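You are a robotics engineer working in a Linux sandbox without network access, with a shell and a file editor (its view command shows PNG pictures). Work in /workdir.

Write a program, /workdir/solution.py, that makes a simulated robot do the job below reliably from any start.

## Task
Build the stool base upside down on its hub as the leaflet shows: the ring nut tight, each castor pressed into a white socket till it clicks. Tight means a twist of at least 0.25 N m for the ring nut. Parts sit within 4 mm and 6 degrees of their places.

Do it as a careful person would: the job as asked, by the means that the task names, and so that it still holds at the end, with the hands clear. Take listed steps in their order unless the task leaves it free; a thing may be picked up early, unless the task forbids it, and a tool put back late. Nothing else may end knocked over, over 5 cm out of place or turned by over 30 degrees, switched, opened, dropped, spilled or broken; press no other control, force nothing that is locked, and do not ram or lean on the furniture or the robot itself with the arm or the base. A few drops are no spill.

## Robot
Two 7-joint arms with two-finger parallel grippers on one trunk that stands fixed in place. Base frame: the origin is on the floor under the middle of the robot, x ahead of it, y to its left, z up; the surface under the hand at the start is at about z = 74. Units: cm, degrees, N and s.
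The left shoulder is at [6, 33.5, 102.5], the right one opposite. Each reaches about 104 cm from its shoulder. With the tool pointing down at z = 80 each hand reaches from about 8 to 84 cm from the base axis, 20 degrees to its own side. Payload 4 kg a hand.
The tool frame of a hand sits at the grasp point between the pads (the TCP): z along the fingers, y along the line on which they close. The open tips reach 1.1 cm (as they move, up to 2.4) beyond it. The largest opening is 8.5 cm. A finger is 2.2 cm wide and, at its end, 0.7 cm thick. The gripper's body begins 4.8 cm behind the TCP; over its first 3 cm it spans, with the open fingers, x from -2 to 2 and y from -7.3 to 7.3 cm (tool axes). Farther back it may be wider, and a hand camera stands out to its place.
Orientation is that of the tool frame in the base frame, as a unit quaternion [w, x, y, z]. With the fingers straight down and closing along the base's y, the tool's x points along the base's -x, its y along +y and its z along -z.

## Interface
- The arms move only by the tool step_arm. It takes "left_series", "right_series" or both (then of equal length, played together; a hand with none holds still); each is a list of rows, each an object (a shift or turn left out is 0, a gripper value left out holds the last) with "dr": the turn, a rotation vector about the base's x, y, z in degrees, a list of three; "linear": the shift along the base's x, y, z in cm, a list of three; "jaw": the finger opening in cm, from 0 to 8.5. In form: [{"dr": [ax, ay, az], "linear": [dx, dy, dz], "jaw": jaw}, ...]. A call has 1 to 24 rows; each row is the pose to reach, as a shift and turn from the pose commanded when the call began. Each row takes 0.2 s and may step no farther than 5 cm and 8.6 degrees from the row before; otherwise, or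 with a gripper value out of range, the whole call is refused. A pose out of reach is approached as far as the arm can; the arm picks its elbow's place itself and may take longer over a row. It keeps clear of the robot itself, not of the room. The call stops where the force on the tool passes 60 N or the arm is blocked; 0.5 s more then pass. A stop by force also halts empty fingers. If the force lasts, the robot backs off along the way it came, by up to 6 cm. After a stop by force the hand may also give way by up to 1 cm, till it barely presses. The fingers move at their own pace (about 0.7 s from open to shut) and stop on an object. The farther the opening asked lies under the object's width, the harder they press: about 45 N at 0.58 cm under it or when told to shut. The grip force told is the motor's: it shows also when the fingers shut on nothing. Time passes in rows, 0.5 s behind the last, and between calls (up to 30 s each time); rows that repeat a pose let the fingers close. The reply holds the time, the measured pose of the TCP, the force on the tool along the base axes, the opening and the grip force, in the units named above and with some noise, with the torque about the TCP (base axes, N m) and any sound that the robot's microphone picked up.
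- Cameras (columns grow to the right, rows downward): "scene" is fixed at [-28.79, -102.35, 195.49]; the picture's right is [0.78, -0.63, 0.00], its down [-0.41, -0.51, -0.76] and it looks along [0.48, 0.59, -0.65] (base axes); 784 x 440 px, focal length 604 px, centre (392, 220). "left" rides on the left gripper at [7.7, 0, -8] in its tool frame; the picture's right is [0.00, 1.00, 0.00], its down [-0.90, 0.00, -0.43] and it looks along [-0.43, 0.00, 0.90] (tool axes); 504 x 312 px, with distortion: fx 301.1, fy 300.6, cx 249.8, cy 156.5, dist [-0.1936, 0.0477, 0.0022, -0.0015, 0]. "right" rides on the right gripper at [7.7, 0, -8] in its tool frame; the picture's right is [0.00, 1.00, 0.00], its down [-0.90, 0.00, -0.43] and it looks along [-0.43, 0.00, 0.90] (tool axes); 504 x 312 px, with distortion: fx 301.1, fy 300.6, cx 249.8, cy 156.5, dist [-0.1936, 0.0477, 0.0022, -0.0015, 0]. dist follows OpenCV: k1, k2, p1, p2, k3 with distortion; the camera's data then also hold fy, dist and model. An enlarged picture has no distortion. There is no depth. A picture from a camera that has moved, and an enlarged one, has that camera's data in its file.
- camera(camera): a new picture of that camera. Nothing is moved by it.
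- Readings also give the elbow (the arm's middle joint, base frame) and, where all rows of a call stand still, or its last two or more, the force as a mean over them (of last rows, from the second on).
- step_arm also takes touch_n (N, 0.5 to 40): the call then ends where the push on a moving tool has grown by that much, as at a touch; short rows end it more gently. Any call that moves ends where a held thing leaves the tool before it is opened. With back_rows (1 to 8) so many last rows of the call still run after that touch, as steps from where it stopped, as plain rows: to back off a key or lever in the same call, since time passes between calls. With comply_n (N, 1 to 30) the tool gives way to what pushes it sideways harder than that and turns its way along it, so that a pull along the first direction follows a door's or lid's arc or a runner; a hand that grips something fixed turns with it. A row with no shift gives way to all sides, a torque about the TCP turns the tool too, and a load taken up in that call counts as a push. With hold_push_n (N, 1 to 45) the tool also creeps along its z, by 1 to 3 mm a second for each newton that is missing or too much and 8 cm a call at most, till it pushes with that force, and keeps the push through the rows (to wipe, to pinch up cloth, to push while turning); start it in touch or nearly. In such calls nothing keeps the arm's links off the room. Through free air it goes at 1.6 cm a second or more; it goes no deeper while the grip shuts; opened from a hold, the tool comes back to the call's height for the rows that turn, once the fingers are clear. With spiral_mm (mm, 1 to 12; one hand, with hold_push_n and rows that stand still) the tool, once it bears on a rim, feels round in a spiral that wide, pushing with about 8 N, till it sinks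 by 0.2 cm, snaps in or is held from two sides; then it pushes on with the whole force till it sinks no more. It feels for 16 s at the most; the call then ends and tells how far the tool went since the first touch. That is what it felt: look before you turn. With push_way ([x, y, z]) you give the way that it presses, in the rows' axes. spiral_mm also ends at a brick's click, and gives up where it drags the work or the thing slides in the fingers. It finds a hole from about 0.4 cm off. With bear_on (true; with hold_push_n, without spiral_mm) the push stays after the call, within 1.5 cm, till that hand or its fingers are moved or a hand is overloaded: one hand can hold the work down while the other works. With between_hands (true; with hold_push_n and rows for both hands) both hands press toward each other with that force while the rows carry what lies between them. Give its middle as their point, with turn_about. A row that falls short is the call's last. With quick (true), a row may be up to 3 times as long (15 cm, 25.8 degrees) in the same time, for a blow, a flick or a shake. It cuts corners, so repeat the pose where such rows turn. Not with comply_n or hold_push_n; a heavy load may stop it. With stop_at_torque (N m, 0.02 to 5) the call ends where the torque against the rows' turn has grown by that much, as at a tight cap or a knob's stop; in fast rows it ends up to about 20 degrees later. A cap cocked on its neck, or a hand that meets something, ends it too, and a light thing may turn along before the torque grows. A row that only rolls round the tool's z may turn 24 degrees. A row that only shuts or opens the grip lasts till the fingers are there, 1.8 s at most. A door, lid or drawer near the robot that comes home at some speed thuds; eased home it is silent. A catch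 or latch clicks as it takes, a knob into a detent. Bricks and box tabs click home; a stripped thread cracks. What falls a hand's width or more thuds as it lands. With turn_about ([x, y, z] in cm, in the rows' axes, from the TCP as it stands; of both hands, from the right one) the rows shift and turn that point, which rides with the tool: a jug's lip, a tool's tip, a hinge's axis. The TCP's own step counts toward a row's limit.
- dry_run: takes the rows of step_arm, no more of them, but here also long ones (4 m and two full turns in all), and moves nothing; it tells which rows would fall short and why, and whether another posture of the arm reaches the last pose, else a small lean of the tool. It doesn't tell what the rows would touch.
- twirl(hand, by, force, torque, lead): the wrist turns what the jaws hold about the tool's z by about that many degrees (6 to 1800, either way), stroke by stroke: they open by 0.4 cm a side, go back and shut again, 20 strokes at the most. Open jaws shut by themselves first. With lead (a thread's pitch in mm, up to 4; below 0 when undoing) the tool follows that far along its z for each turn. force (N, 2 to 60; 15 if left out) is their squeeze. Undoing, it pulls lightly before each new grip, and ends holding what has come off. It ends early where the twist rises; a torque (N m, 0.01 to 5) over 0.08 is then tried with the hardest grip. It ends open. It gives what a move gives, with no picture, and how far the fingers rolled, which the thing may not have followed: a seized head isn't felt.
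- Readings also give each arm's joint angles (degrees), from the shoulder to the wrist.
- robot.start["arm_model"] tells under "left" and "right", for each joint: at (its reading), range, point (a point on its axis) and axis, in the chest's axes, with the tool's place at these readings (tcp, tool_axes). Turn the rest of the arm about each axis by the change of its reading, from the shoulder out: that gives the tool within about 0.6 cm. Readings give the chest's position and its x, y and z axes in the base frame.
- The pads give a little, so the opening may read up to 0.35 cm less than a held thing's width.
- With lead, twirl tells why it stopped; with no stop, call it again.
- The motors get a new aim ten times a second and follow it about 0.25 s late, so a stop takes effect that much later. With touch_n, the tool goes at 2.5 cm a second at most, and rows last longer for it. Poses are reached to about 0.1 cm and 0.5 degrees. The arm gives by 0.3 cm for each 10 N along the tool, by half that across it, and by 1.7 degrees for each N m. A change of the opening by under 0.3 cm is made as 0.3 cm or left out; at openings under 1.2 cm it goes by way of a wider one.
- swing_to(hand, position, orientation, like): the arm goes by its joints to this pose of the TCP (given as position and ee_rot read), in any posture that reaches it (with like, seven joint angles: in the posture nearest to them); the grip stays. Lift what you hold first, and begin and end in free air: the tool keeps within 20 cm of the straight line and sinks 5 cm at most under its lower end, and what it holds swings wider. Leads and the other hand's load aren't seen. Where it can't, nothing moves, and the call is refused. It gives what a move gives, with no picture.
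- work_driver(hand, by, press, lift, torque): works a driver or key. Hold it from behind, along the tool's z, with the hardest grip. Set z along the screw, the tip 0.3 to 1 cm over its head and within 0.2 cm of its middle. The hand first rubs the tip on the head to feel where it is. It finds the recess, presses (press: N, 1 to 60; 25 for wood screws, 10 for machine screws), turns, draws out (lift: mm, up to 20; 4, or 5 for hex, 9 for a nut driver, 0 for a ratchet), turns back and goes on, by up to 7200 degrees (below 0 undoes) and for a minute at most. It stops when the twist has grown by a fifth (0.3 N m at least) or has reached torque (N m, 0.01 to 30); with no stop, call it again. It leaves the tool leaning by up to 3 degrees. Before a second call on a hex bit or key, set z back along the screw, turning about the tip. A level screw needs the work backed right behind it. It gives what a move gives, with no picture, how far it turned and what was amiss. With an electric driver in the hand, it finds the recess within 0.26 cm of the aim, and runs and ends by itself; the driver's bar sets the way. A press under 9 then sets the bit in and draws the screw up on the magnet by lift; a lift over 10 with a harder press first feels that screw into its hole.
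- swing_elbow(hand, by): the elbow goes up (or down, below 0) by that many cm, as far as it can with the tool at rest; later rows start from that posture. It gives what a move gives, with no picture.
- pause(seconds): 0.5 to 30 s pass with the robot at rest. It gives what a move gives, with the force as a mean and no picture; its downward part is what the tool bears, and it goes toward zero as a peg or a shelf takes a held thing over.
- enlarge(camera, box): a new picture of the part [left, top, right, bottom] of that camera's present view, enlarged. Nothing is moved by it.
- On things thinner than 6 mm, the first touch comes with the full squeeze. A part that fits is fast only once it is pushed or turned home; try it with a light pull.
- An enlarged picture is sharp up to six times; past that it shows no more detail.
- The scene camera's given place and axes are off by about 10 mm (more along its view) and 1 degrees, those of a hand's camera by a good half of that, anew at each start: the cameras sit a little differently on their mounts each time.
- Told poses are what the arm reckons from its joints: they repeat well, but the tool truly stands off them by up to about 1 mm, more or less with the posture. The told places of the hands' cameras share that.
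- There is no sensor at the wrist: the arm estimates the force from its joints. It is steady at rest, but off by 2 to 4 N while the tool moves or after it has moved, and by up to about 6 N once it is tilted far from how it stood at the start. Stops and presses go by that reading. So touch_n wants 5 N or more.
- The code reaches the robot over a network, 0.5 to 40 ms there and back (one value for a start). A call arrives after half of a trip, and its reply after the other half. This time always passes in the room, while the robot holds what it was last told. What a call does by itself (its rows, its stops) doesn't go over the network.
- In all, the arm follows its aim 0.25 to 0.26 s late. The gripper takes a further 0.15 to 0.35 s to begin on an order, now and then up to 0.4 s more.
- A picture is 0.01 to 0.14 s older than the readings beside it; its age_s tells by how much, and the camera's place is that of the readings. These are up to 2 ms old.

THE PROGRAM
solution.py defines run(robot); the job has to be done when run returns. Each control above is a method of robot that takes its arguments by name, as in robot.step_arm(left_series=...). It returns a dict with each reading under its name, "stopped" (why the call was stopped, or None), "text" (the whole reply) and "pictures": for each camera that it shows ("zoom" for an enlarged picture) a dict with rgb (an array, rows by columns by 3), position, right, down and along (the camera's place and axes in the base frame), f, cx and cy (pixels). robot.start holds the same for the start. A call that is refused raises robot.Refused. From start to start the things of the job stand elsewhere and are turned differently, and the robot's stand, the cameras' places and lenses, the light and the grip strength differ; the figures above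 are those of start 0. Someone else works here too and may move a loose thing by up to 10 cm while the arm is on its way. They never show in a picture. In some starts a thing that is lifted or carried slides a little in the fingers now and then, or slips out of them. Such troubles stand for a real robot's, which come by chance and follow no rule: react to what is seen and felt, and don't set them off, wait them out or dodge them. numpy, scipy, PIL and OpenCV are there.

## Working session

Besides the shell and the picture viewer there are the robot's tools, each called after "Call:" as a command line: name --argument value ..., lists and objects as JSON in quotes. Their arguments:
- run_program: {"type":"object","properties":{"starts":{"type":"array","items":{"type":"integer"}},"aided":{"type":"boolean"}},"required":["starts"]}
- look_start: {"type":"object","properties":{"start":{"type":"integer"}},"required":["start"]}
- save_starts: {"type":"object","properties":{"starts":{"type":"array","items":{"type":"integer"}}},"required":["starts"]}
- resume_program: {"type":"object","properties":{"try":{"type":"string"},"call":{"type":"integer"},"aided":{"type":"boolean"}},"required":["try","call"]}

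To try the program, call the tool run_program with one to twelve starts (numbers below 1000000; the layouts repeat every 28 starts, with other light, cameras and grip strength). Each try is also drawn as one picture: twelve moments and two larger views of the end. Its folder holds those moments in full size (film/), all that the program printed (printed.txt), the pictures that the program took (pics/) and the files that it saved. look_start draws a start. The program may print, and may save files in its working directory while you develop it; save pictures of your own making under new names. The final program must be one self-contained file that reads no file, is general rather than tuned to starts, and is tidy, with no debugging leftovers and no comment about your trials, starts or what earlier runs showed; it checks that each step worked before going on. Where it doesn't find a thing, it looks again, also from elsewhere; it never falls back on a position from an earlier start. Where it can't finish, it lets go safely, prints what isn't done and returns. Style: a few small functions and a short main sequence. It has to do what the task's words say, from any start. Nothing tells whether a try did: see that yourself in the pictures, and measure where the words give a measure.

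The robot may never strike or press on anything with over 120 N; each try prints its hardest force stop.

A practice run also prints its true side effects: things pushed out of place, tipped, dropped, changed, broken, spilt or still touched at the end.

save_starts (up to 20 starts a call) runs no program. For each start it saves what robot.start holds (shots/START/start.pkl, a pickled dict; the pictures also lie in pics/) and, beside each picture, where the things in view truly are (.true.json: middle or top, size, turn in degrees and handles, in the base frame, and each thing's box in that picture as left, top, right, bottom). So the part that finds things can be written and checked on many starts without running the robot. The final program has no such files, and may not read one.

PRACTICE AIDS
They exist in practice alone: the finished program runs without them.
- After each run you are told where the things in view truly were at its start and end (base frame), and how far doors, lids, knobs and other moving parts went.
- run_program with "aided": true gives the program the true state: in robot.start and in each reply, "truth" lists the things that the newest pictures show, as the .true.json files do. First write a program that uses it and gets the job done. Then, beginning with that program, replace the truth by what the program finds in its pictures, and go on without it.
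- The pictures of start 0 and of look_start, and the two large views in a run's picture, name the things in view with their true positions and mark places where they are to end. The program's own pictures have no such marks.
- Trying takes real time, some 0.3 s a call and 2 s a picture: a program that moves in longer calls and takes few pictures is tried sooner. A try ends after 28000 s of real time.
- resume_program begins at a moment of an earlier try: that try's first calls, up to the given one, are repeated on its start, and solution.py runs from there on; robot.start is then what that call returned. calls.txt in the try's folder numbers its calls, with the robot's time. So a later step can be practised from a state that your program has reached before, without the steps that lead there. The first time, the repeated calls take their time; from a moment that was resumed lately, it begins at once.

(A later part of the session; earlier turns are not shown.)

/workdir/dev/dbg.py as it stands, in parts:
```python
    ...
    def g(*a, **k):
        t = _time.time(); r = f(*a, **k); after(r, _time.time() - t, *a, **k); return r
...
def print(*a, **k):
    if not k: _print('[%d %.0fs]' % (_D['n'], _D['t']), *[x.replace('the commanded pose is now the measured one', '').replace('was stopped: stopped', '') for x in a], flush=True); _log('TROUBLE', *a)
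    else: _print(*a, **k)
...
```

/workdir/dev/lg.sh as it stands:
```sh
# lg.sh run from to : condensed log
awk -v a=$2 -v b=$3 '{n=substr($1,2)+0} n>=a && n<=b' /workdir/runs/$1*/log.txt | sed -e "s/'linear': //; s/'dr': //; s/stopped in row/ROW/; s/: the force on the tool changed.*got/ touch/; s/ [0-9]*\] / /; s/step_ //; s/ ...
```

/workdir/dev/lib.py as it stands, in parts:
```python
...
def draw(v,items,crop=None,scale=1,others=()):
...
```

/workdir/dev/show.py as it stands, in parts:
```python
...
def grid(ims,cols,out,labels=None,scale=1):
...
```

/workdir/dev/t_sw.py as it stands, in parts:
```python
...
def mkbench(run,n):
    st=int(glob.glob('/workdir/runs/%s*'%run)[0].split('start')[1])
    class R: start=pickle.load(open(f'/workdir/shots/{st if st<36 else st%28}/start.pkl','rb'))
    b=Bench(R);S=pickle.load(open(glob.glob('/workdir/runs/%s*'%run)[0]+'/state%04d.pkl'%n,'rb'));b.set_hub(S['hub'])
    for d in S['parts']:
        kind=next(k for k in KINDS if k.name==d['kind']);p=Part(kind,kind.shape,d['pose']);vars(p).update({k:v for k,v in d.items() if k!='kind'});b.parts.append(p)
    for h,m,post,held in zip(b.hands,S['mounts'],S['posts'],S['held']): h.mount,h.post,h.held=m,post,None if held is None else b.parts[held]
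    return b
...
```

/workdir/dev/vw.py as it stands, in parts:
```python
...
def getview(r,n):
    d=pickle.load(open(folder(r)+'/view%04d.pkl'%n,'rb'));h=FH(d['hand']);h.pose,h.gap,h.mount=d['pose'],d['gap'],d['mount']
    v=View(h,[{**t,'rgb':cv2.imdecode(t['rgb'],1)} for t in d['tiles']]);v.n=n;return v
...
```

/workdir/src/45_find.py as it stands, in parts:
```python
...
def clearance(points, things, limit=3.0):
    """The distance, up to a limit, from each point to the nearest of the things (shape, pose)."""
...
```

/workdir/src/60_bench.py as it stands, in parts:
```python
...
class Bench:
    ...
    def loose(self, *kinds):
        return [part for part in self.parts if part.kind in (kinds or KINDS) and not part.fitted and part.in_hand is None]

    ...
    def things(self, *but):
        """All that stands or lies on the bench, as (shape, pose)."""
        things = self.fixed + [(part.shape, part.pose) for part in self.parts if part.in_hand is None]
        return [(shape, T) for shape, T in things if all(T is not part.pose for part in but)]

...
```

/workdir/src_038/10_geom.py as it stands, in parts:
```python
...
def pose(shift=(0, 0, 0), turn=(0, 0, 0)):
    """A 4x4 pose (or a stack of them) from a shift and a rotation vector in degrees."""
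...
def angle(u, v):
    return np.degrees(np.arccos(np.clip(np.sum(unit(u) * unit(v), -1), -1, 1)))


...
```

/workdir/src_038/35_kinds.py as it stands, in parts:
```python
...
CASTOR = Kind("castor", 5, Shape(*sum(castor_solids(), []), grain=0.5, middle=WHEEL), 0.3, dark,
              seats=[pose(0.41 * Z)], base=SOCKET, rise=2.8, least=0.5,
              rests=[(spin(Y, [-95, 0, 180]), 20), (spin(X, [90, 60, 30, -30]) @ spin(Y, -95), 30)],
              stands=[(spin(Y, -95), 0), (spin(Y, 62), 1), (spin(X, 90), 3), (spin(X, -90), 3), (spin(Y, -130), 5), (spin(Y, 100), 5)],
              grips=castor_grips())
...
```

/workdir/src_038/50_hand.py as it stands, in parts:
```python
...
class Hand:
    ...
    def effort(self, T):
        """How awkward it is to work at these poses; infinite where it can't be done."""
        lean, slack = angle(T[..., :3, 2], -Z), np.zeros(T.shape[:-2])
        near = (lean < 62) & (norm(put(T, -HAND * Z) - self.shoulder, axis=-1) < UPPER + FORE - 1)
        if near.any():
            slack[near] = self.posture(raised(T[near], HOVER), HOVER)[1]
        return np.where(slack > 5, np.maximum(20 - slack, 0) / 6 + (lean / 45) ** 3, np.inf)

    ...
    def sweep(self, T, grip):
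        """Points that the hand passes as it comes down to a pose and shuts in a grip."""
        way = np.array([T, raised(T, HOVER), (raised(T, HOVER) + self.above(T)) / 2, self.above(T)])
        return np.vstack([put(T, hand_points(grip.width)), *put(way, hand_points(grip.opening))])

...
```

```bash
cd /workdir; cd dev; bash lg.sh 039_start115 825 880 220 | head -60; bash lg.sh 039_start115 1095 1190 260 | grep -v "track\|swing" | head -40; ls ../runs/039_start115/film
```

```text
[825 1081s r 1 {'jaw': 8.5} -> [ 52.66 -10.42 90.07] g 8.53 F [-1. -0.8 -0.9] q 
[832 1083s track register leg [830, 832] sup 0.73 moved [ 0.05 -0.04 0.03] [ 0. -0. -0.1]
[832 1083s track aligned leg [830] sup 0.60 moved [ 0.05 0.03 -0. ] [-0. 0. -0.]
[832 1083s track aligned leg [832] sup 0.90 moved [-0. 0.03 0.02] [ 0. 0. -0.]
[832 1083s track inspect socket [830, 832] sup 0.83 moved [0.05 0.01 0.06] [-0. -0.3 2.3]
[832 1083s FETCH castor
[833 1086s r 1 {[0.0, 0.0, 2.93], [0.0, 0.0, 0.0]} -> [ 52.63 -10.42 93.03] g 8.53 F [-1.6 -0.8 -1. ] q 
[834 1092s r swing 0 -> [ 51.51 -23.35 96.66] g 8.53 F [-1.7 0.3 -2.6] q [10 26 0 88 -3 68 12] 
[835 1099s r swing 0 -> [ 56.34 -31.96 92.96] g 8.53 F [-0.8 -0.6 0.1] q [ 19 29 1 99 36 52 -106] 
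[836 1100s r 2 {[-0.0, 0.0, -6.47], [-0.07, -0.01, 0.0]} -> [ 56.28 -31.94 86.46] g 8.53 F [-0.9 0.2 0.9] q 
[843 1102s track inspect castor [841] sup 0.86 moved [-0.03 -0.03 -0.05] [1.2 3.9 1.5]
[843 1102s track aligned wheels [841] sup 0.86 moved [-0. 0. -0.01] [-0. 0. 0.]
[843 1102s track aligned wheels [843] sup 0.60 moved [-0.05 -0.02 0.02] [-0. -0. 0.]
[843 1102s stem [0. 0. 0.]
[844 1106s r 1 {'jaw': 5.6} -> [ 56.3 -31.95 86.52] g 5.65 F [-0.6 0.3 1.2] q 
[845 1106s r 1 {[0.05, -0.06, -3.06], [1.17, 3.87, 1.31]} -> [ 56.4 -31.93 83.52] g 5.65 F [-2.5 0.1 1.2] q 
[846 1108s r 8 {[-0.05, -0.08, -3.56], [0.12, 0.18, 0.17]} {'touch_n': 12} -> [ 56.33 -32.05 79.86] g 5.65 F [-0.8 0.1 0.9] q 
[847 1110s r 1 {'jaw': 0.0} -> [ 56.32 -32.07 79.88] g 4.21 F [-0.9 0.1 0.9] q 
[848 1111s r 3 {[0.03, 0.06, 2.08], [0.02, -0.35, -0.15]} -> [ 56.35 -32.08 82.03] g 4.21 F [-0.3 0.9 -1.8] q 
[849 1113s r 5 {[0.0, 0.07, 4.43], [0.11, 0.22, 0.33]} -> [ 56.36 -32. 86.43] g 4.21 F [-0.3 -1.1 -3.1] q 
[850 1114s r 3 {[5.15, 0.0, 6.57], [0.0, 0.0, 0.0]} -> [ 61.48 -31.97 92.98] g 4.21 F [-2.2 0.2 -2. ] q 
[851 1118s r swing 0 -> [85.31 -1.8 92.48] g 1.55 F [-2. -1.1 -0.5] q [ 27 57 3 51 18 33 -32] heard: thud | stopped (right hand): the held thing left the tool; the commanded pose is now the measured one
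[851 1118s TROUBLE fit_castor: the right arm's swing was stopped: stopped (right hand): the held thing left the tool; the commanded pose is now the measured one
[854 1122s r 1 {'jaw': 1.3} -> [85.3 -1.81 92.45] g 1.3 F [-1.9 -1.1 -0.4] q 
[855 1129s r swing 0 -> [72.33 -9.27 98.28] g 1.3 F [-2. 1. -1.8] q [ 27 49 24 46 -23 74 -159] 
[856 1130s r 1 {'jaw': 8.5} -> [72.34 -9.28 98.25] g 8.53 F [-2.2 1.1 -1.3] q 
[862 1147s r swing 0 -> [69.51 0.1 98.23] g 8.53 F [-1.3 0.1 -0.3] q [ 31 54 -3 34 12 81 137] 
[863 1148s r 1 {[1.04, 0.7, 0.01], [-0.14, 0.16, 0.27]} -> [70.5 0.84 98.31] g 8.53 F [-1.4 -1.9 -1.3] q 
[869 1158s r swing 0 -> [ 79.34 -1.84 102.05] g 8.53 F [-1.1 -0.1 1.4] q [ 29 54 2 33 14 66 -31] 
[874 1160s spot plate 0s []
[874 1160s spot ring nut 0s []
[874 1160s spot leg 0s []
[874 1160s spot castor 4s [(array([ 65.93, -35.92, 77.02]), 101), (array([ 81.71, -31.76, 77.21]), 96), (array([52.51, 2.06, 76.9 ]), 95), (array([ 65.85, -46.57, 76.23]), 86), (array([91.67, -4.91, 76.57]), 48)]
[874 1160s spot socket 0s []
[874 1160s FETCH castor
[875 1168s r swing 0 -> [ 56.36 -32.94 109.72] g 8.53 F [-2. -1.2 -0.6] q [-17 24 3 75 -32 83 -85] 
[876 1175s l swing 0 -> [51.79 2.16 93. ] g 8.53 F [ 0.7 -1.9 1.7] q [ 54 30 -2 118 94 40 44] 
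[877 1176s l 3 {[0.01, -0.1, -9.03], [0.1, -0.05, -0.05]} -> [51.77 1.98 83.92] g 8.53 F [ 0.7 -1.9 0.8] q 
[1102 1467s stem [0. 0. 0.]
[1103 1471s r 1 {[0.02, 0.07, 0.1], [-0.08, 0.29, -0.03]} -> [53.97 11.64 88.11] g 4.21 F [-1.7 -1.2 -1.6] q 
[1103 1471s lined up castor [ 0. -0. 0.41] r[ 0. -0. -165.]
[1104 1474s r 12 {[0.01, -0.04, -2.95], [-0.03, 0.39, -0.01]} {'touch_n': 10} -> [53.97 11.58 85.49] g 4.21 F [-1.4 -0.5 4.5] q 
[1104 1474s lower castor r 0.11 [-1.4 -0.5 4.5]
[1105 1476s r 24 {[-0.79, -0.74, -7.2]} {'touch_n': 25} -> [54.05 11.55 85.36] g 4.21 F [-1.2 -1.1 0. ] q heard: snap | ROW 8 (right hand): the force on the tool changed by as much as was asked; the commanded pose now lies on the row's line, as far along as t
[1105 1476s press 4
[1106 1477s r 1 {'jaw': 5.51} -> [53.96 11.61 85.34] g 5.47 F [-1.4 0.8 -0.8] q 
[1107 1478s r 4 {[0.0, 0.0, 6.5], [0.0, 0.0, 0.0]} -> [54.01 11.61 91.86] g 5.47 F [-2.4 -1. -1.6] q 
[1108 1479s r 1 {'jaw': 8.5} -> [53.99 11.66 91.89] g 8.5 F [-2.4 -1.5 -1.6] q 
[1108 1479s FETCH castor
[1108 1479s aside castor False [91.67 -4.91 76.57]
[1108 1479s TROUBLE fit_castor: no castor could be picked up
[1129 1512s spot plate 0s []
[1129 1512s spot ring nut 0s []
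[1129 1512s spot leg 0s []
[1129 1512s spot castor 10s []
[1129 1512s spot socket 0s []
[1129 1512s FETCH castor
[1147 1548s spot plate 0s []
[1147 1548s spot ring nut 0s []
[1147 1548s spot leg 0s []
[1147 1548s spot castor 12s []
[1147 1548s spot socket 0s []
[1166 1585s spot plate 0s []
[1166 1585s spot ring nut 0s []
[1166 1585s spot leg 0s []
[1166 1585s spot castor 12s []
[1166 1585s spot socket 0s []
[1184 1632s spot plate 0s []
[1184 1632s spot ring nut 0s []
[1184 1632s spot leg 0s []
[1184 1632s spot castor 4s [(array([91.74, -5.05, 76.39]), 49)]
[1184 1632s spot socket 0s []
[1184 1632s aside castor False [91.74 -5.05 76.39]
[1184 1632s TROUBLE fit_castor: no castor could be picked up
[1186 1639s FETCH castor
00_0s.png
01_82s.png
02_180s.png
03_320s.png
04_497s.png
05_819s.png
06_1255s.png
07_1569s.png
08_1945s.png
09_2423s.png
10_2990s.png
11_3603s.png
```

View /workdir/runs/039_start115/film.png

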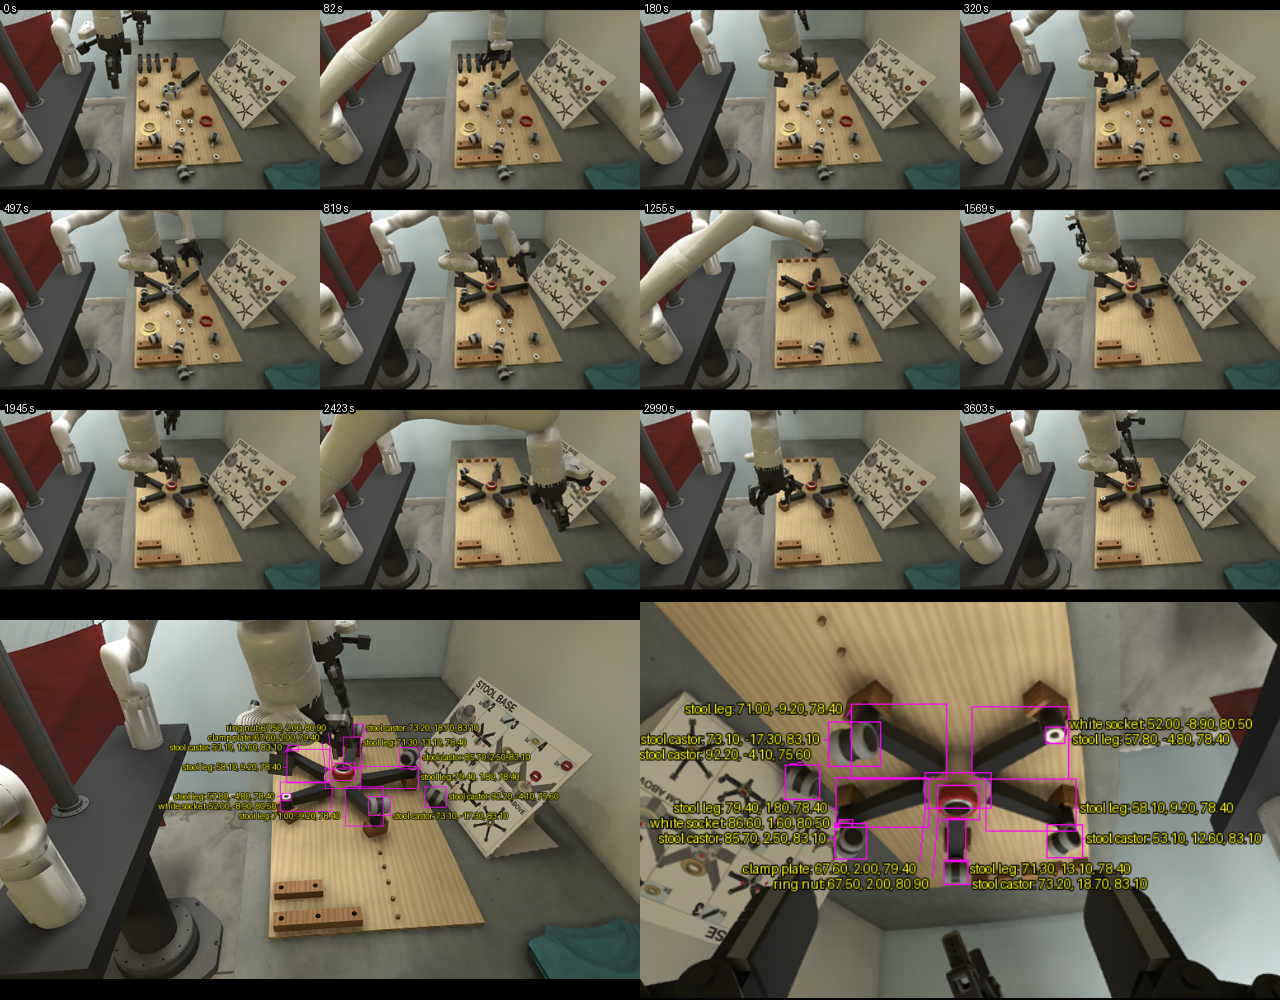

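```bash
cd /workdir; cat src/20_parts.py src/30_arm.py; sed -n 56,111p src/35_kinds.py; cat dev/t_sw.py | head -30; ls runs/039_start115/state11*
```

```text
# ---------------------------------------------------------------- the kit, its jig and the gripper

BOARD, TABLE = -4.1, -5.0       # heights in the hub's frame, which sits in the middle of its slotted face
TENON, BOSS = 3.04, np.array([16.0, 0, 2.43])   # radius of a seated leg's tip; the mouth of its bore, in its frame
SURFACE = 74.0                  # about how high the table is
PLAY = 1.3                      # how much wider than a part the fingers open
NUT_LOOSE, NUT_HOME = 2.73, 2.0                 # heights of the ring nut's middle: on the thread's start, and on the plate
WHEEL = np.array([1.29, 0, 2.7])                # a castor's axle, from the underside of its stem's collar


def disc(radius, low, high, bore=0.0):
    return lathe([(bore, low), (radius, low), (radius, high), (bore, high)])


def hub_shape():
    arc = np.radians(np.linspace(6.7, 65.3, 11))
    slot = [(4.06, -0.61), (4.06, -1.07), (3.02, -1.07), (3.02, 1.07), (4.06, 1.07), (4.06, 0.61)]
    fifth = np.pad(np.vstack([slot, 5.2 * np.c_[np.cos(arc), np.sin(arc)]]), ((0, 0), (0, 1)))
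    distance, edges = prism(put(spin(Z, 72 * np.arange(5)), fifth).reshape(-1, 3)[:, :2], BOARD, 0)
    return Shape((distance, edges[edges[:, 2] > -3.2]),
                 lathe([(1.86, -0.2), (2.29, -0.2), (2.29, 2.86), (2.05, 3.1), (1.86, 3.1)]))


def leg_shape():
    def section(x, half, top, low):
        rim = ((half, top), (half, (top + 2 * low) / 3), (0.68 * half, low + 0.1), (0, low))
        return [(x, side * y, z) for side in (-1, 1) for y, z in rim]
    head = [(x, side * y, z) for side in (-1, 1) for x, y, z in
            ((0, 1.03, 0), (1, 1.03, 0), (0, 1.03, -3.1), (1, 1.03, -3.1), (0.1, 0.9, -3.36), (0.9, 0.9, -3.36))]
    knee = section(4.85, 1.5, 0.255, -3.22)
    boss = lathe([(0, -3.18), (1.3, -3.18), (1.545, -2.88), (1.545, 0), (0.93, 0), (0.83, -0.1), (0.83, -2.2), (0, -2.2)])
    return Shape(hull(head), box((0.9, 2.35), (-0.58, 0.58), (-3.36, 0)), hull(section(2.25, 1.5, 0, -3.36) + knee),
                 hull(knee + section(15.1, 1.08, 2.24, -0.54)), placed(boss, pose(BOSS)), grain=0.6)


def nut_shape():
    a = np.radians(np.arange(0, 360, 5))
    r = 3.0 + 0.12 * np.cos(6 * a) - 0.03 * np.cos(12 * a)
    return Shape(prism(np.c_[r * np.cos(a), r * np.sin(a)], -0.9, 0.9, 2.34), disc(2.6, -0.9, 0.9, 2.34), grain=0.5)


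def castor_solids():
    """The wheels, and the neck and stem."""
    axle = pose(WHEEL, (90, 0, 0))
    tyre = lathe([(1.55, 0.71), (2.0, 0.71), (2.0, 1.93), (1.83, 2.1), (1.55, 2.1)])
    stem = lathe([(0, -1.9), (0.37, -1.9), (0.52, -1.6), (0.52, 0), (0.9, 0), (0.9, 0.32), (0, 0.32)])
    return ([placed(tyre, axle), placed(tyre, axle @ spin(X, 180)), placed(disc(1.56, -2.13, 2.13), axle), placed(disc(1.8, -0.8, 0.8), axle)],
            [disc(0.71, 0.3, 2.9), stem])


def plate_shape():
    return Shape(lathe([(2.33, 0), (5, 0), (5, 0.25), (2.83, 0.25), (2.83, 1.12), (2.33, 1.12)], 64), grain=0.6)


def socket_shape():
    return Shape(lathe([(0.54, -1.99), (0.69, -1.99), (0.8, -1.82), (0.8, 0), (1.15, 0), (1.15, 0.41), (0.7, 0.41), (0.54, 0.25)]), grain=0.3)


WHEELS, STEM = (Shape(*solids) for solids in castor_solids())
HUB, SEATS = hub_shape(), spin(Z, 72 * np.arange(5)) @ pose(TENON * X)
RAIL_HOLES = np.array([(x, y, BOARD) for y, xs in ((-42.5, (-17.2, -10, -2.8)), (-35.2, (-17.2, -10))) for x in xs])


def jig():
    """The table and the fixed things on it, as (shape, pose in the hub's frame)."""
    ground = Shape(box((-19.5, 22.2), (-44.7, 45), (-2, 0)), box((-25, 45), (-100, 80), (-5, TABLE - BOARD)))
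    cradle = Shape(box((-1.6, 1.6), (-2.6, 2.6), (0, 3.25)), box((-1.6, 1.6), (1.9, 2.6), (0, 3.95)),
                   box((-1.6, 1.6), (-2.6, -1.9), (0, 3.95)))
    block, peg = Shape(box((-1.8, 1.8), (-1.5, 1.5), (0, 2.7))), Shape(disc(0.42, 0, 1))
    bush = Shape(prism([(-1.3, -1.5), (1.3, -1.5), (1.3, 1.5), (-1.3, 1.5)], 0, 2.1, 0.7))
    bar, post = Shape(box((1.2, 6), (-1.5, 1.5), (0, 2.1))), Shape(disc(1.8, -1, 2.8))
    return [(ground, pose(BOARD * Z)), (post, pose()),
            *((bush, T) for T in pose(RAIL_HOLES)), *((bar, T) for T in pose(RAIL_HOLES[[0, 1, 3]])),
            *((cradle, spin(Z, 72 * k) @ pose((19, 0, BOARD))) for k in range(5)),
            *((block, pose((6.1 * k - 17.25, 40, BOARD))) for k in range(5)),
            *((peg, pose((5.7, 4.3 * k - 42.7, BOARD))) for k in range(5))]


def surroundings():
    """Where the leaflet's stand and the laundry are beyond the board, in the hub's frame: the hands keep out of there."""
    leaflet = hull([(x, y, z) for y in (-34, 38) for x, z in ((23.2, TABLE), (45, TABLE), (31, 23), (45, 23))])
    laundry = hull([(x, y, z) for x in (-22, 22) for y, z in ((-60.5, TABLE), (-61, TABLE + 2), (-66, 5), (-100, 5), (-100, TABLE))])
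    return [(Shape(leaflet), pose()), (Shape(laundry), pose()), (Shape(box((26, 45), (-100, -47), (TABLE, 3))), pose())]


JIG, SURROUNDINGS = jig(), surroundings()


def tip_reach(gap):
    """How far the finger tips stand beyond the TCP at this opening."""
    return np.sqrt(5.7 ** 2 - (gap / 2 - 0.5) ** 2) - 3.25


def finger_corners(gap):
    """The corners of the convex pieces of both fingers, in the tool's frame."""
    y, tip = gap / 2, tip_reach(gap)
    elbow_y, elbow_z = 6.3 + 0.12 * gap, -6.6 - 0.25 * gap
    pad = [(x * w, y + d, tip - z) for x in (-1, 1) for d in (0, 0.66) for w, z in ((0.75, 0), (1, 0.11), (1.1, 0.36), (1.1, 3.75))]
    back = [(x, y + d, tip + z) for x in (-0.75, 0.75) for d, z in ((0.6, -0.65), (1.15, -0.65), (1.3, -1.1), (1.3, -4), (0.6, -4))]
    knuckle = [(x, y + d, tip + z) for x in (-1.5, 1.5) for d, z in ((0.1, -3.9), (1.5, -3.9), (3.1, -4.7), (3.1, -5.6), (0.1, -5.6))]
    links = [(x, *yz) for x in (-1.95, 1.95) for yz in
             ((y + 0.1, tip - 5.6), (y + 3.1, tip - 5.3), (elbow_y, elbow_z), (elbow_y - 1, elbow_z - 0.8), (0.5, -8))]
    return [np.array(piece) * (1, side, 1) for side in (-1, 1) for piece in (pad, back, knuckle, links)]


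@lru_cache(None)
def fingers(gap):
    return Shape(*map(hull, finger_corners(gap)), grain=0.55)


def hand_points(gap):
    """Points all over the gripper, its camera and the wrist, in the tool's frame."""
    points = fingers(round(gap, 1)).skin
    return np.vstack([points[(points[:, 2] > -3.5) | (np.arange(len(points)) % 3 == 0)], WRIST.skin])


WRIST = Shape(box((-1.5, 1.5), (-4.2, 4.2), (-10.5, -4.8)), disc(3.8, -20, -10.4), disc(4.8, -35.5, -20),
              box((-5.5, -3.1), (-1.7, 1.7), (-12, -8.4)), box((3.7, 7.8), (-4.6, 4.6), (-16.5, -14)),
              hull([(x, y, z) for y in (-1.7, 1.7) for x, z in ((6.4, -9.6), (8.9, -8.5), (9.9, -10.7), (7.7, -11.8), (3.7, -12.4))]),
              grain=1.5)
ELBOW_ROOM = Shape(box((-10, 15), (-13, 13), (-45, 7)))     # what one hand leaves free round the other


# ---------------------------------------------------------------- arm kinematics

SHOULDER, UPPER, FORE, HAND = np.array([6, 33, 102.5]), 42.08, 31.44, 30.95
JOINT_RANGE = np.array([175, 126, 175, 145, 175, 117, 175])
DOWN = np.diag([-1.0, 1, -1, 1])        # fingers down, camera on the robot's side
LENS = np.array([[0, -0.9024, -0.431, 7.7], [1, 0, 0, 0], [0, -0.431, 0.9024, -8], [0, 0, 0, 1]])
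LENS_TILT = 25.5


def tool_pose(at, heading=0.0, lean=0.0):
    """The fingers at a place, leaning from the vertical toward a heading; the camera is on the other side."""
    return pose(at) @ spin(Z, heading) @ spin(Y, -np.asarray(lean)) @ DOWN


def postures(side, T, swivels=(0, -20, 20, -45, 45)):
    """For tool poses (n, 4, 4): joint angles (n, k, 7) and how far each posture is from a limit, in degrees."""
    tx, tz = T[:, None, :3, 0], T[:, None, :3, 2]
    to_wrist = T[:, None, :3, 3] - HAND * tz - SHOULDER * (1, side, 1)
    far, way = norm(to_wrist, axis=-1, keepdims=True), unit(to_wrist)
    along = (UPPER ** 2 - FORE ** 2 + far ** 2) / (2 * far)
    up, swivel = unit(Z - way[..., 2:] * way), np.radians(swivels)[:, None]
    out = np.cos(swivel) * up + np.sin(swivel) * np.cross(way, up)
    elbow = along * way + np.sqrt(np.maximum(UPPER ** 2 - along ** 2, 0.1)) * out
    links = [np.broadcast_to(Z, elbow.shape), unit(elbow), unit(to_wrist - elbow), np.broadcast_to(tz, elbow.shape)]
    hinges = [Y] + [unit(np.cross(a, b)) for a, b in zip(links, links[1:])] + [np.cross(tx, tz)]
    q = []
    for i, link in enumerate(links):
        roll = np.arctan2(np.sum(np.cross(hinges[i], hinges[i + 1]) * link, -1), np.sum(hinges[i] * hinges[i + 1], -1))
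        q += [np.degrees(roll) * side * (-1 if i == 0 else 1)] + [angle(link, after) for after in links[i + 1:i + 2]]
    q = np.stack(q, -1)
    slack = np.minimum((JOINT_RANGE - abs(q)).min(-1), 5 * (UPPER + FORE - far[..., 0]))
    return q, np.minimum(slack, 90 - q[..., 1])


def forward(model, q):
    """The tool's poses, in the chest's frame, at joint angles (n, 7)."""
    T = np.eye(4)
    for at, point, axis, angles in zip(model["at"], model["point"], model["axis"], q.T):
        T = T @ pose(point) @ spin(np.array(axis), angles - at) @ pose(-np.array(point))
    return T @ frame(model["tcp"], model["tool_axes"])


    """A kind of part: its colour against the board's, how it may lie, be put down and be gripped, and where it belongs."""

    def __init__(self, name, count, shape, tolerance, colour, rests, stands, grips, seats, base=None, rise=1.6, tilt=3, least=0.55, drop=0):
        self.name, self.count, self.shape, self.tolerance = name, count, shape, tolerance
        self.seats, self.base = seats, base         # its poses in the frame of the hub, or of a part of another kind
        self.colour, self.rise, self.trust = colour, rise, (0.3, 0.3, 0.12, tilt, tilt, 5)
        self.least = least                          # the share of its outline that has to be seen for a find
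        self.grips = [grip for grip in grips if shape.distance(put(grip.pose, hand_points(grip.opening))).min() > 0.05]
        rests = [resting(shape, *rest) for rest in rests]
        self.turns, self.rests = np.vstack(rests), np.repeat(range(len(rests)), [len(rest) for rest in rests])
        self.stands = np.vstack([raised(resting(shape, [tilt], 30), drop) for tilt, _ in stands])
        self.stand_costs = np.repeat([cost for _, cost in stands], 12)


def dark(light, warmth, redness):
    return (light < -0.4) & (warmth < -0.15) & (redness > -0.45)


def white(light, warmth, redness):
    return (light > -0.05) & (warmth < -0.17)


def bright(light, warmth, redness):
    return light > -0.5


def red(light, warmth, redness):
    return redness > 0.45


ROUND, LEANS = range(0, 360, 20), range(-45, 46, 15)
LEG = Kind("leg", 5, leg_shape(), 0.5, dark, seats=SEATS,
           rests=[(spin(Y, [0, 9, 16]), 9), (spin(X, [90, -90]), 9), ([spin(X, 180) @ spin(Y, 8)], 9)],
           stands=[(spin(Y, 11), 0)],
           grips=leg_grips())
PLATE = Kind("plate", 1, plate_shape(), 0.35, bright, seats=[pose()],
             rests=[(spin(X, [0]), 360), (spin(X, [15]), 60), (spin(X, [170]), 60)],
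             stands=[(pose(), 0)],
             grips=[*grips((0, 0, 0.75), 5.66, 0.35, ROUND, [0]), *grips((0, 0, 0.9), 5.66, 0.25, ROUND, [-15, 15], 2)])
NUT = Kind("ring nut", 1, nut_shape(), 0.3, red, seats=[pose(NUT_HOME * Z)],
           rests=[(spin(Z, [0, 15, 30, 45]), 360), (spin(X, [20, 45, 90]), 30)],
           stands=[(pose(), 0)],
           grips=[*grips((0, 0, 0.15), 6.25, 0.55, range(0, 360, 30), [-25, -12, 0, 12, 25], 0, 0.1),
                  *grips((0, 0, 0), 6.25, 0.5, range(0, 360, 30), [-55, 55], 4, firm=False)])
SOCKET = Kind("socket", 5, socket_shape(), 0.17, white, seats=[pose(BOSS)], base=LEG, tilt=1.5, least=0.5, drop=0.3,
              rests=[(spin(X, [0]), 360), (spin(X, [180]), 360), (spin(X, [79]), 20)],
              stands=[(pose(), 0), *((spin(X, 79) @ spin(Z, roll), 6) for roll in range(0, 360, 40))],
              grips=socket_grips())
CASTOR = Kind("castor", 5, Shape(*sum(castor_solids(), []), grain=0.5, middle=WHEEL), 0.3, dark,
              seats=[pose(0.41 * Z)], base=SOCKET, rise=2.8, least=0.5,
              rests=[(spin(Y, [-95, 0, 180]), 20), (spin(X, [90, 60, 30, -30]) @ spin(Y, -95), 30)],
              stands=[(spin(Y, -95), 0), (spin(Y, 62), 1), (spin(X, 90), 3), (spin(X, -90), 3), (spin(Y, -130), 5), (spin(Y, 100), 5)],
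              grips=castor_grips())
KINDS = (PLATE, NUT, LEG, CASTOR, SOCKET)


from lib import *
def mkbench(run,n):
    st=int(glob.glob('/workdir/runs/%s*'%run)[0].split('start')[1])
    class R: start=pickle.load(open(f'/workdir/shots/{st if st<36 else st%28}/start.pkl','rb'))
    b=Bench(R);S=pickle.load(open(glob.glob('/workdir/runs/%s*'%run)[0]+'/state%04d.pkl'%n,'rb'));b.set_hub(S['hub'])
    for d in S['parts']:
        kind=next(k for k in KINDS if k.name==d['kind']);p=Part(kind,kind.shape,d['pose']);vars(p).update({k:v for k,v in d.items() if k!='kind'});b.parts.append(p)
    for h,m,post,held in zip(b.hands,S['mounts'],S['posts'],S['held']): h.mount,h.post,h.held=m,post,None if held is None else b.parts[held]
    return b
if __name__=='__main__':
    b=mkbench('016',441)
    s=b.loose(SOCKET)[0];print(s.middle)
    leg=min([l for l in b.fitted(LEG) if l.middle[1]<-5],key=lambda l:-l.middle[0])
    p=b.plan(s,s.pose,leg.pose@pose(BOSS+1.2*Z)@YAWS);h=p.hand
    A=raised(s.pose@p.grip.pose,HOVER);B=raised(p.goal@p.grip.pose,1.7)
    qa,qb=h.posture(A[None],HOVER)[0][0],h.posture(B[None],2.9)[0][0];print(qa,qb)
    st=h.robot.start;path=frame(st["chest position"],st["chest axes"])@forward(st['arm_model'][h.name],np.linspace(qa,qb,12));print(path[:,:3,3])
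runs/039_start115/state1103.pkl
runs/039_start115/state1106.pkl
runs/039_start115/state1108.pkl
runs/039_start115/state1129.pkl
runs/039_start115/state1186.pkl
```

```bash
cd /workdir/dev; python vw.py 039_start115 ../v/a.png 861r 868r 874r 1184r; ls ../runs/039_start115/view08[5-7]*
```

```text
../runs/039_start115/view0861.pkl
../runs/039_start115/view0868.pkl
../runs/039_start115/view0874.pkl
```

```bash
cd /workdir/dev; cat > t_far.py <<'E'
from t_sw import *
b=mkbench('039_start115',1108)
c=b.loose(CASTOR)[0];print(c.middle,c.pose)
grips=CASTOR.grips;P=c.pose@np.array([g.pose for g in grips])
for h in b.hands:
    e=h.effort(P);ok=np.flatnonzero(e<np.inf);print(h.name,'reachable',len(ok),'of',len(grips))
    rows=[]
    for i in ok:
        pts=h.sweep(P[i],grips[i])
        ob=b.things(c)
        gaps=[clearance(pts,[t],1.5).min() for t in ob];k=int(np.argmin(gaps))
        rows.append((min(gaps[k],1.5),clearance(pts,b.bounds,1.5).min(),k,angle(P[i][:3,2],-Z),P[i][:3,2].round(2),P[i][:3,1].round(2),grips[i].firm,grips[i].width,e[i]))
    for r in sorted(rows,key=lambda r:-min(r[0],r[1]))[:12]: print('  things %.2f bounds %.2f k%d lean %.0f'%r[:4],*r[4:])
E
python t_far.py
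```

```text
[91.67 -4.91 76.57] [[-0.53  0.77 -0.34 93.29]
 [-0.45 -0.6  -0.66 -2.55]
 [-0.72 -0.2   0.66 75.7 ]
 [ 0.    0.    0.    1.  ]]
left reachable 16 of 781
  things -0.48 bounds -0.84 k35 lean 45 [ 0.7  -0.09 -0.7 ] [0.6  0.6  0.52] False 4.0 2.382245661537927
  things -0.48 bounds -0.85 k35 lean 45 [ 0.7  -0.09 -0.7 ] [-0.6  -0.6  -0.52] False 4.0 2.2137588699505404
  things -1.10 bounds -0.32 k35 lean 60 [ 0.84 -0.19 -0.51] [0.53 0.45 0.72] False 4.0 3.111174927919638
  things -1.12 bounds -0.32 k35 lean 60 [ 0.84 -0.19 -0.51] [-0.53 -0.45 -0.72] False 4.0 3.111174927919638
  things -1.06 bounds -1.19 k35 lean 39 [ 0.6  -0.21 -0.77] [0.63 0.72 0.29] False 4.0 2.5593658958379146
  things -1.08 bounds -1.19 k35 lean 39 [ 0.6  -0.21 -0.77] [-0.63 -0.72 -0.29] False 4.0 2.5593658958379146
  things -0.84 bounds -1.21 k0 lean 60 [ 0.69 -0.52 -0.49] [0.62 0.78 0.04] False 4.0 3.313303821578739
  things -1.07 bounds -1.22 k32 lean 60 [ 0.69 -0.52 -0.49] [-0.62 -0.78 -0.04] False 4.0 3.313303821578739
  things -1.36 bounds -0.97 k35 lean 61 [ 0.75 -0.46 -0.48] [0.63 0.72 0.29] False 4.0 3.3082273324250306
  things -1.10 bounds -1.37 k35 lean 61 [ 0.65 -0.59 -0.49] [-0.56 -0.8   0.22] False 4.0 3.6111447579560414
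  things -1.46 bounds -1.36 k35 lean 61 [ 0.65 -0.59 -0.49] [ 0.56  0.8  -0.22] False 4.0 3.6111447579560414
  things -1.54 bounds -0.97 k35 lean 61 [ 0.75 -0.46 -0.48] [-0.63 -0.72 -0.29] False 4.0 3.549431407491494
right reachable 32 of 781
  things -0.69 bounds -0.78 k0 lean 46 [ 0.5   0.52 -0.69] [0.53 0.45 0.72] False 4.0 2.0400120484166226
  things -0.70 bounds -0.78 k0 lean 46 [ 0.5   0.52 -0.69] [-0.53 -0.45 -0.72] False 4.0 2.0400120484166226
  things -0.48 bounds -0.84 k35 lean 45 [ 0.7  -0.09 -0.7 ] [0.6  0.6  0.52] False 4.0 1.9520425407868411
  things -0.84 bounds -0.54 k0 lean 49 [ 0.73  0.18 -0.66] [-0.53 -0.45 -0.72] False 4.0 1.293733274462592
  things -0.85 bounds -0.54 k0 lean 49 [ 0.73  0.18 -0.66] [0.53 0.45 0.72] False 4.0 1.293733274462592
  things -0.48 bounds -0.85 k35 lean 45 [ 0.7  -0.09 -0.7 ] [-0.6  -0.6  -0.52] False 4.0 1.9520425407868411
  things -0.98 bounds -0.07 k0 lean 61 [ 0.83  0.26 -0.49] [-0.43 -0.26 -0.87] False 4.0 4.39017984518603
  things -0.99 bounds -0.15 k0 lean 61 [ 0.83  0.26 -0.49] [0.43 0.26 0.87] False 4.0 2.928201737696897
  things -0.99 bounds -0.31 k0 lean 61 [ 0.62  0.61 -0.49] [-0.43 -0.26 -0.87] False 4.0 3.380775491519498
  things -0.20 bounds -1.09 k0 lean 33 [ 0.49  0.24 -0.84] [-0.6  -0.6  -0.52] False 4.0 2.53360478900239
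  things -0.21 bounds -1.09 k0 lean 33 [ 0.49  0.24 -0.84] [0.6  0.6  0.52] False 4.0 2.53360478900239
  things -1.10 bounds -0.32 k35 lean 60 [ 0.84 -0.19 -0.51] [0.53 0.45 0.72] False 4.0 3.6333907239769196
```

View /workdir/v/a.png

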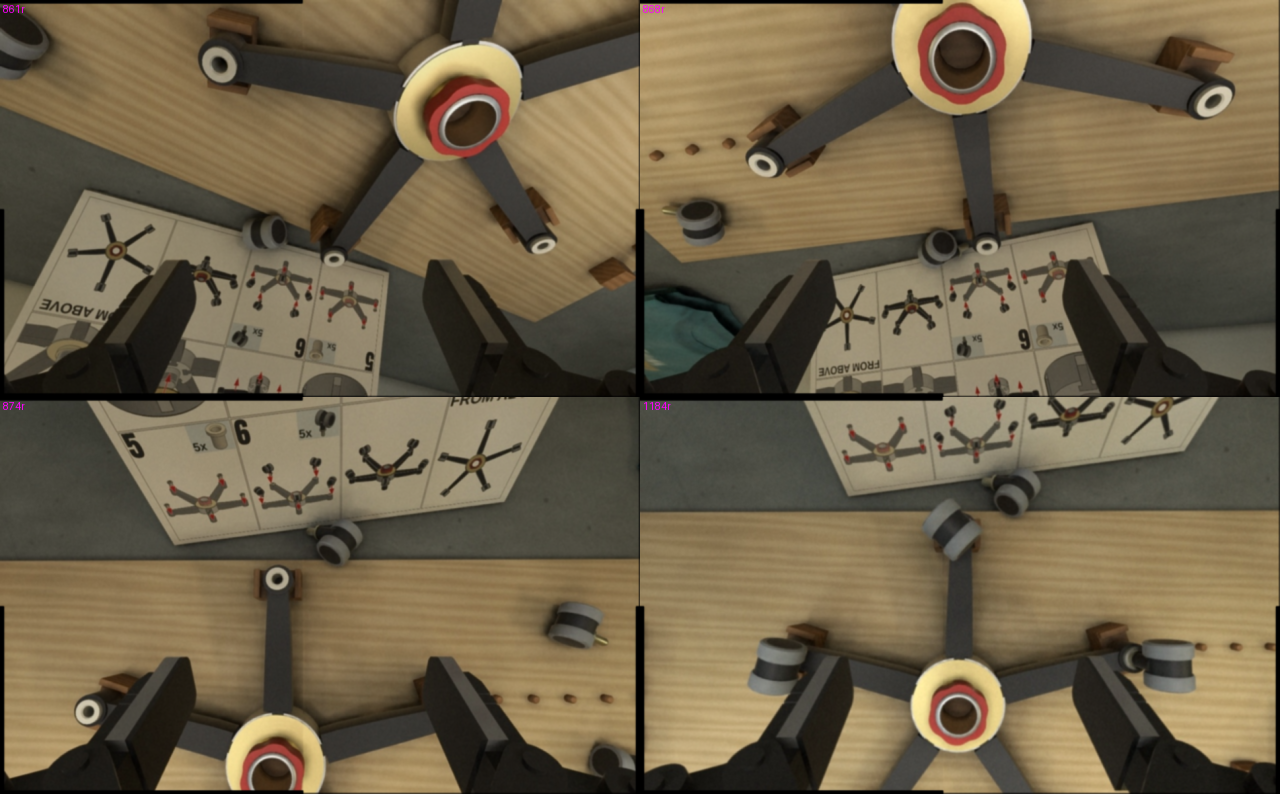

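```bash
cd /workdir/dev; cat t_r.py; cat > t_draw.py <<'E'
from vw import *
from t_sw import mkbench
b=mkbench('039_start115',1108);c=b.loose(CASTOR)[0]
ims=[draw(getview('039_start115',n),[(c.shape,c.pose)],(c.middle,6),3) for n in (861,868,874,1184)]
grid([cv2.resize(i,(400,400)) for i in ims],4,'../v/a.png',list('abcd'),1)
E
python t_draw.py; sed -n 40,213p ../src/10_geom.py | grep -n "class Shape" -A48
```

```text
"""Monte Carlo: is there a way on from any resting pose?"""
from t_sw import *
rng=np.random.default_rng(int(sys.argv[2]))
kind={k.name:k for k in KINDS}[sys.argv[1]]
b=mkbench('025_start13',738)
b.parts=[p for p in b.parts if p.fitted and (kind in(SOCKET,CASTOR) or p.kind is LEG and kind is not LEG)]
leg=b.fitted(LEG)[0] if kind is not LEG else None
for n in range(int(sys.argv[3])):
    while True:
        xy=rng.uniform((-24,-58),(22,50));on=-19.5<xy[0] and -44.7<xy[1]<45
        R={SOCKET:[spin(X,0),spin(X,180),spin(X,79),spin(X,79)],CASTOR:[spin(Y,-95),spin(Y,62),spin(X,90),spin(X,-90)],LEG:[spin(Y,11),spin(X,90),spin(X,-90),spin(X,180)@spin(Y,8)],PLATE:[pose(),spin(X,170)],NUT:[pose(),spin(X,180),spin(X,90)]}[kind]
        j=rng.integers(len(R));T=b.hub@pose((*xy,BOARD if on else TABLE))@spin(Z,rng.uniform(0,360))@resting(kind.shape,[R[j]],360)[0]
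        if clearance(put(T,kind.shape.skin),b.things()+b.bounds).min()>-0.1: break
    p=Part(kind,kind.shape,tidied(kind,T));b.parts.append(p);txt='';t0=time.time()
    leg=b.fitted(LEG)[rng.integers(5)] if kind is not LEG else None
    goals={LEG:lambda:b.hub@SEATS[[rng.integers(5)]],PLATE:lambda:b.hub@YAWS,NUT:lambda:b.hub@raised(YAWS,2.93),SOCKET:lambda:leg.pose@raised(pose(BOSS)@YAWS,1),CASTOR:lambda:leg.pose@raised(pose(BOSS)@YAWS,.41)}[kind]()
    b.grab=lambda plan:True
    def pd(hand,goal): p.pose=goal
    b.put_down=pd
    def po(hand,grip):
        global txt
        T,g=b.meeting(hand,p,grip);o=b.other(hand);txt+=' pass %s %s lean %.0f %.0f'%(hand.name,put(T,p.shape.middle),angle((T@grip.held)[:3,2],-Z),angle((T@g.held)[:3,2],-Z));p.in_hand=inv(g.held);o.held=p;o.gap=g.width;p.pose=b.handiest(o,*b.free_places(p,p.in_hand));p.in_hand=o.held=None;o.gap=8.5
    b.pass_on=po
    for k in range(4):
        if b.plan(p,p.pose,goals): txt+=' OK';break
        if kind is LEG and p.pose[2,2]<.6 and (r:=b.relay([p],goals)):
            A,B=r;h=B.hand;p.in_hand=inv(B.grip.held);h.held=p;h.gap=3;t1=time.time();g=b.place_for(h);txt+=' OK relay %s %.1f %.1f %s place %s %.0f %.0fs'%(A.hand.name,A.cost,B.cost,put(A.goal,p.shape.middle),g[:3,3],angle(g[:3,2],Z),time.time()-t1);h.held=None;h.gap=8.5;break
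        if not b.set_aside(p,goals): txt+=' STUCK';break
        txt+=' ->%d'%angle(p.pose[:3,2],Z)
    print(kind.name,j,xy.round(),txt,'%.0fs'%(time.time()-t0),flush=True);b.parts.remove(p)
119:class Shape:
120-    """A union of solids, with samples of its edges and faces."""
121-
122-    def __init__(self, *solids, grain=0.35, middle=None):
123-        self.solids, self.grain = [distance for distance, _ in solids], grain
124-        edges = np.vstack([edges for _, edges in solids])
125-        at, n1, n2 = edges[:, :3], edges[:, 6:9], edges[:, 9:12]
126-        bare = [self.distance(at + 0.08 * a - 0.05 * unit(b - a * np.sum(a * b, 1)[:, None])) > 0.01
127-                for a, b in ((n1, n2), (n2, n1))]
128-        self.edges = edges[bare[0] & bare[1]]
129-        self.sharp = angle(self.edges[:, 6:9], self.edges[:, 9:12]) > 25
130-        self.low, self.high = edges[:, :3].min(0), edges[:, :3].max(0)
131-        self.middle = (self.low + self.high) / 2 if middle is None else middle
132-        self.radius = norm(edges[:, :3] - self.middle, axis=1).max()
133-
134-    def distance(self, points):
135-        return np.min([distance(points) for distance in self.solids], axis=0)
136-
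137-    @cached_property
138-    def corners(self):
139-        """The outermost points in many directions."""
140-        return self.edges[np.unique((self.edges[:, :3] @ SIGHTS[::3].T).argmax(0)), :3]
141-
142-    @cached_property
143-    def skin(self):
144-        """Points all over the surface."""
145-        count = int(np.clip(np.prod(self.high - self.low + 1) / self.grain ** 3 * 3, 6000, 60000))
146-        p = random.uniform(self.low - 0.5, self.high + 0.5, (count, 3))
147-        for _ in range(3):
148-            normal = unit(np.stack([self.distance(p + d) - self.distance(p - d) for d in 0.06 * np.eye(3)], 1))
149-            p = p - normal * self.distance(p)[:, None]
150-        p = np.vstack([self.corners, p[abs(self.distance(p)) < 0.03]])
151-        return p[np.unique(np.round(p / self.grain), axis=0, return_index=True)[1]]
152-
153-    def hides(self, points, eye, margin=-0.06):
154-        """Which of the points this shape hides from the eye (all in its own frame)."""
155-        way = unit(eye - points)
156-        with np.errstate(divide="ignore", invalid="ignore"):
157-            t = np.stack([(self.low - points) / way, (self.high - points) / way])
158-        near, far = np.maximum(t.min(0).max(1), 0.15), t.max(0).min(1)
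159-        hidden = near < far
160-        steps = near[hidden, None] + (far - near)[hidden, None] * np.linspace(0, 1, 24) ** 1.3
161-        hidden[hidden] = self.distance(points[hidden, None] + way[hidden, None] * steps[..., None]).min(1) < margin
162-        return hidden
163-
164-    def outline(self, eye, spacing):
165-        """Indices of evenly spaced samples of the edges and contours that the eye sees."""
166-        e = self.edges
167-        sight = unit(eye - e[:, :3])
```

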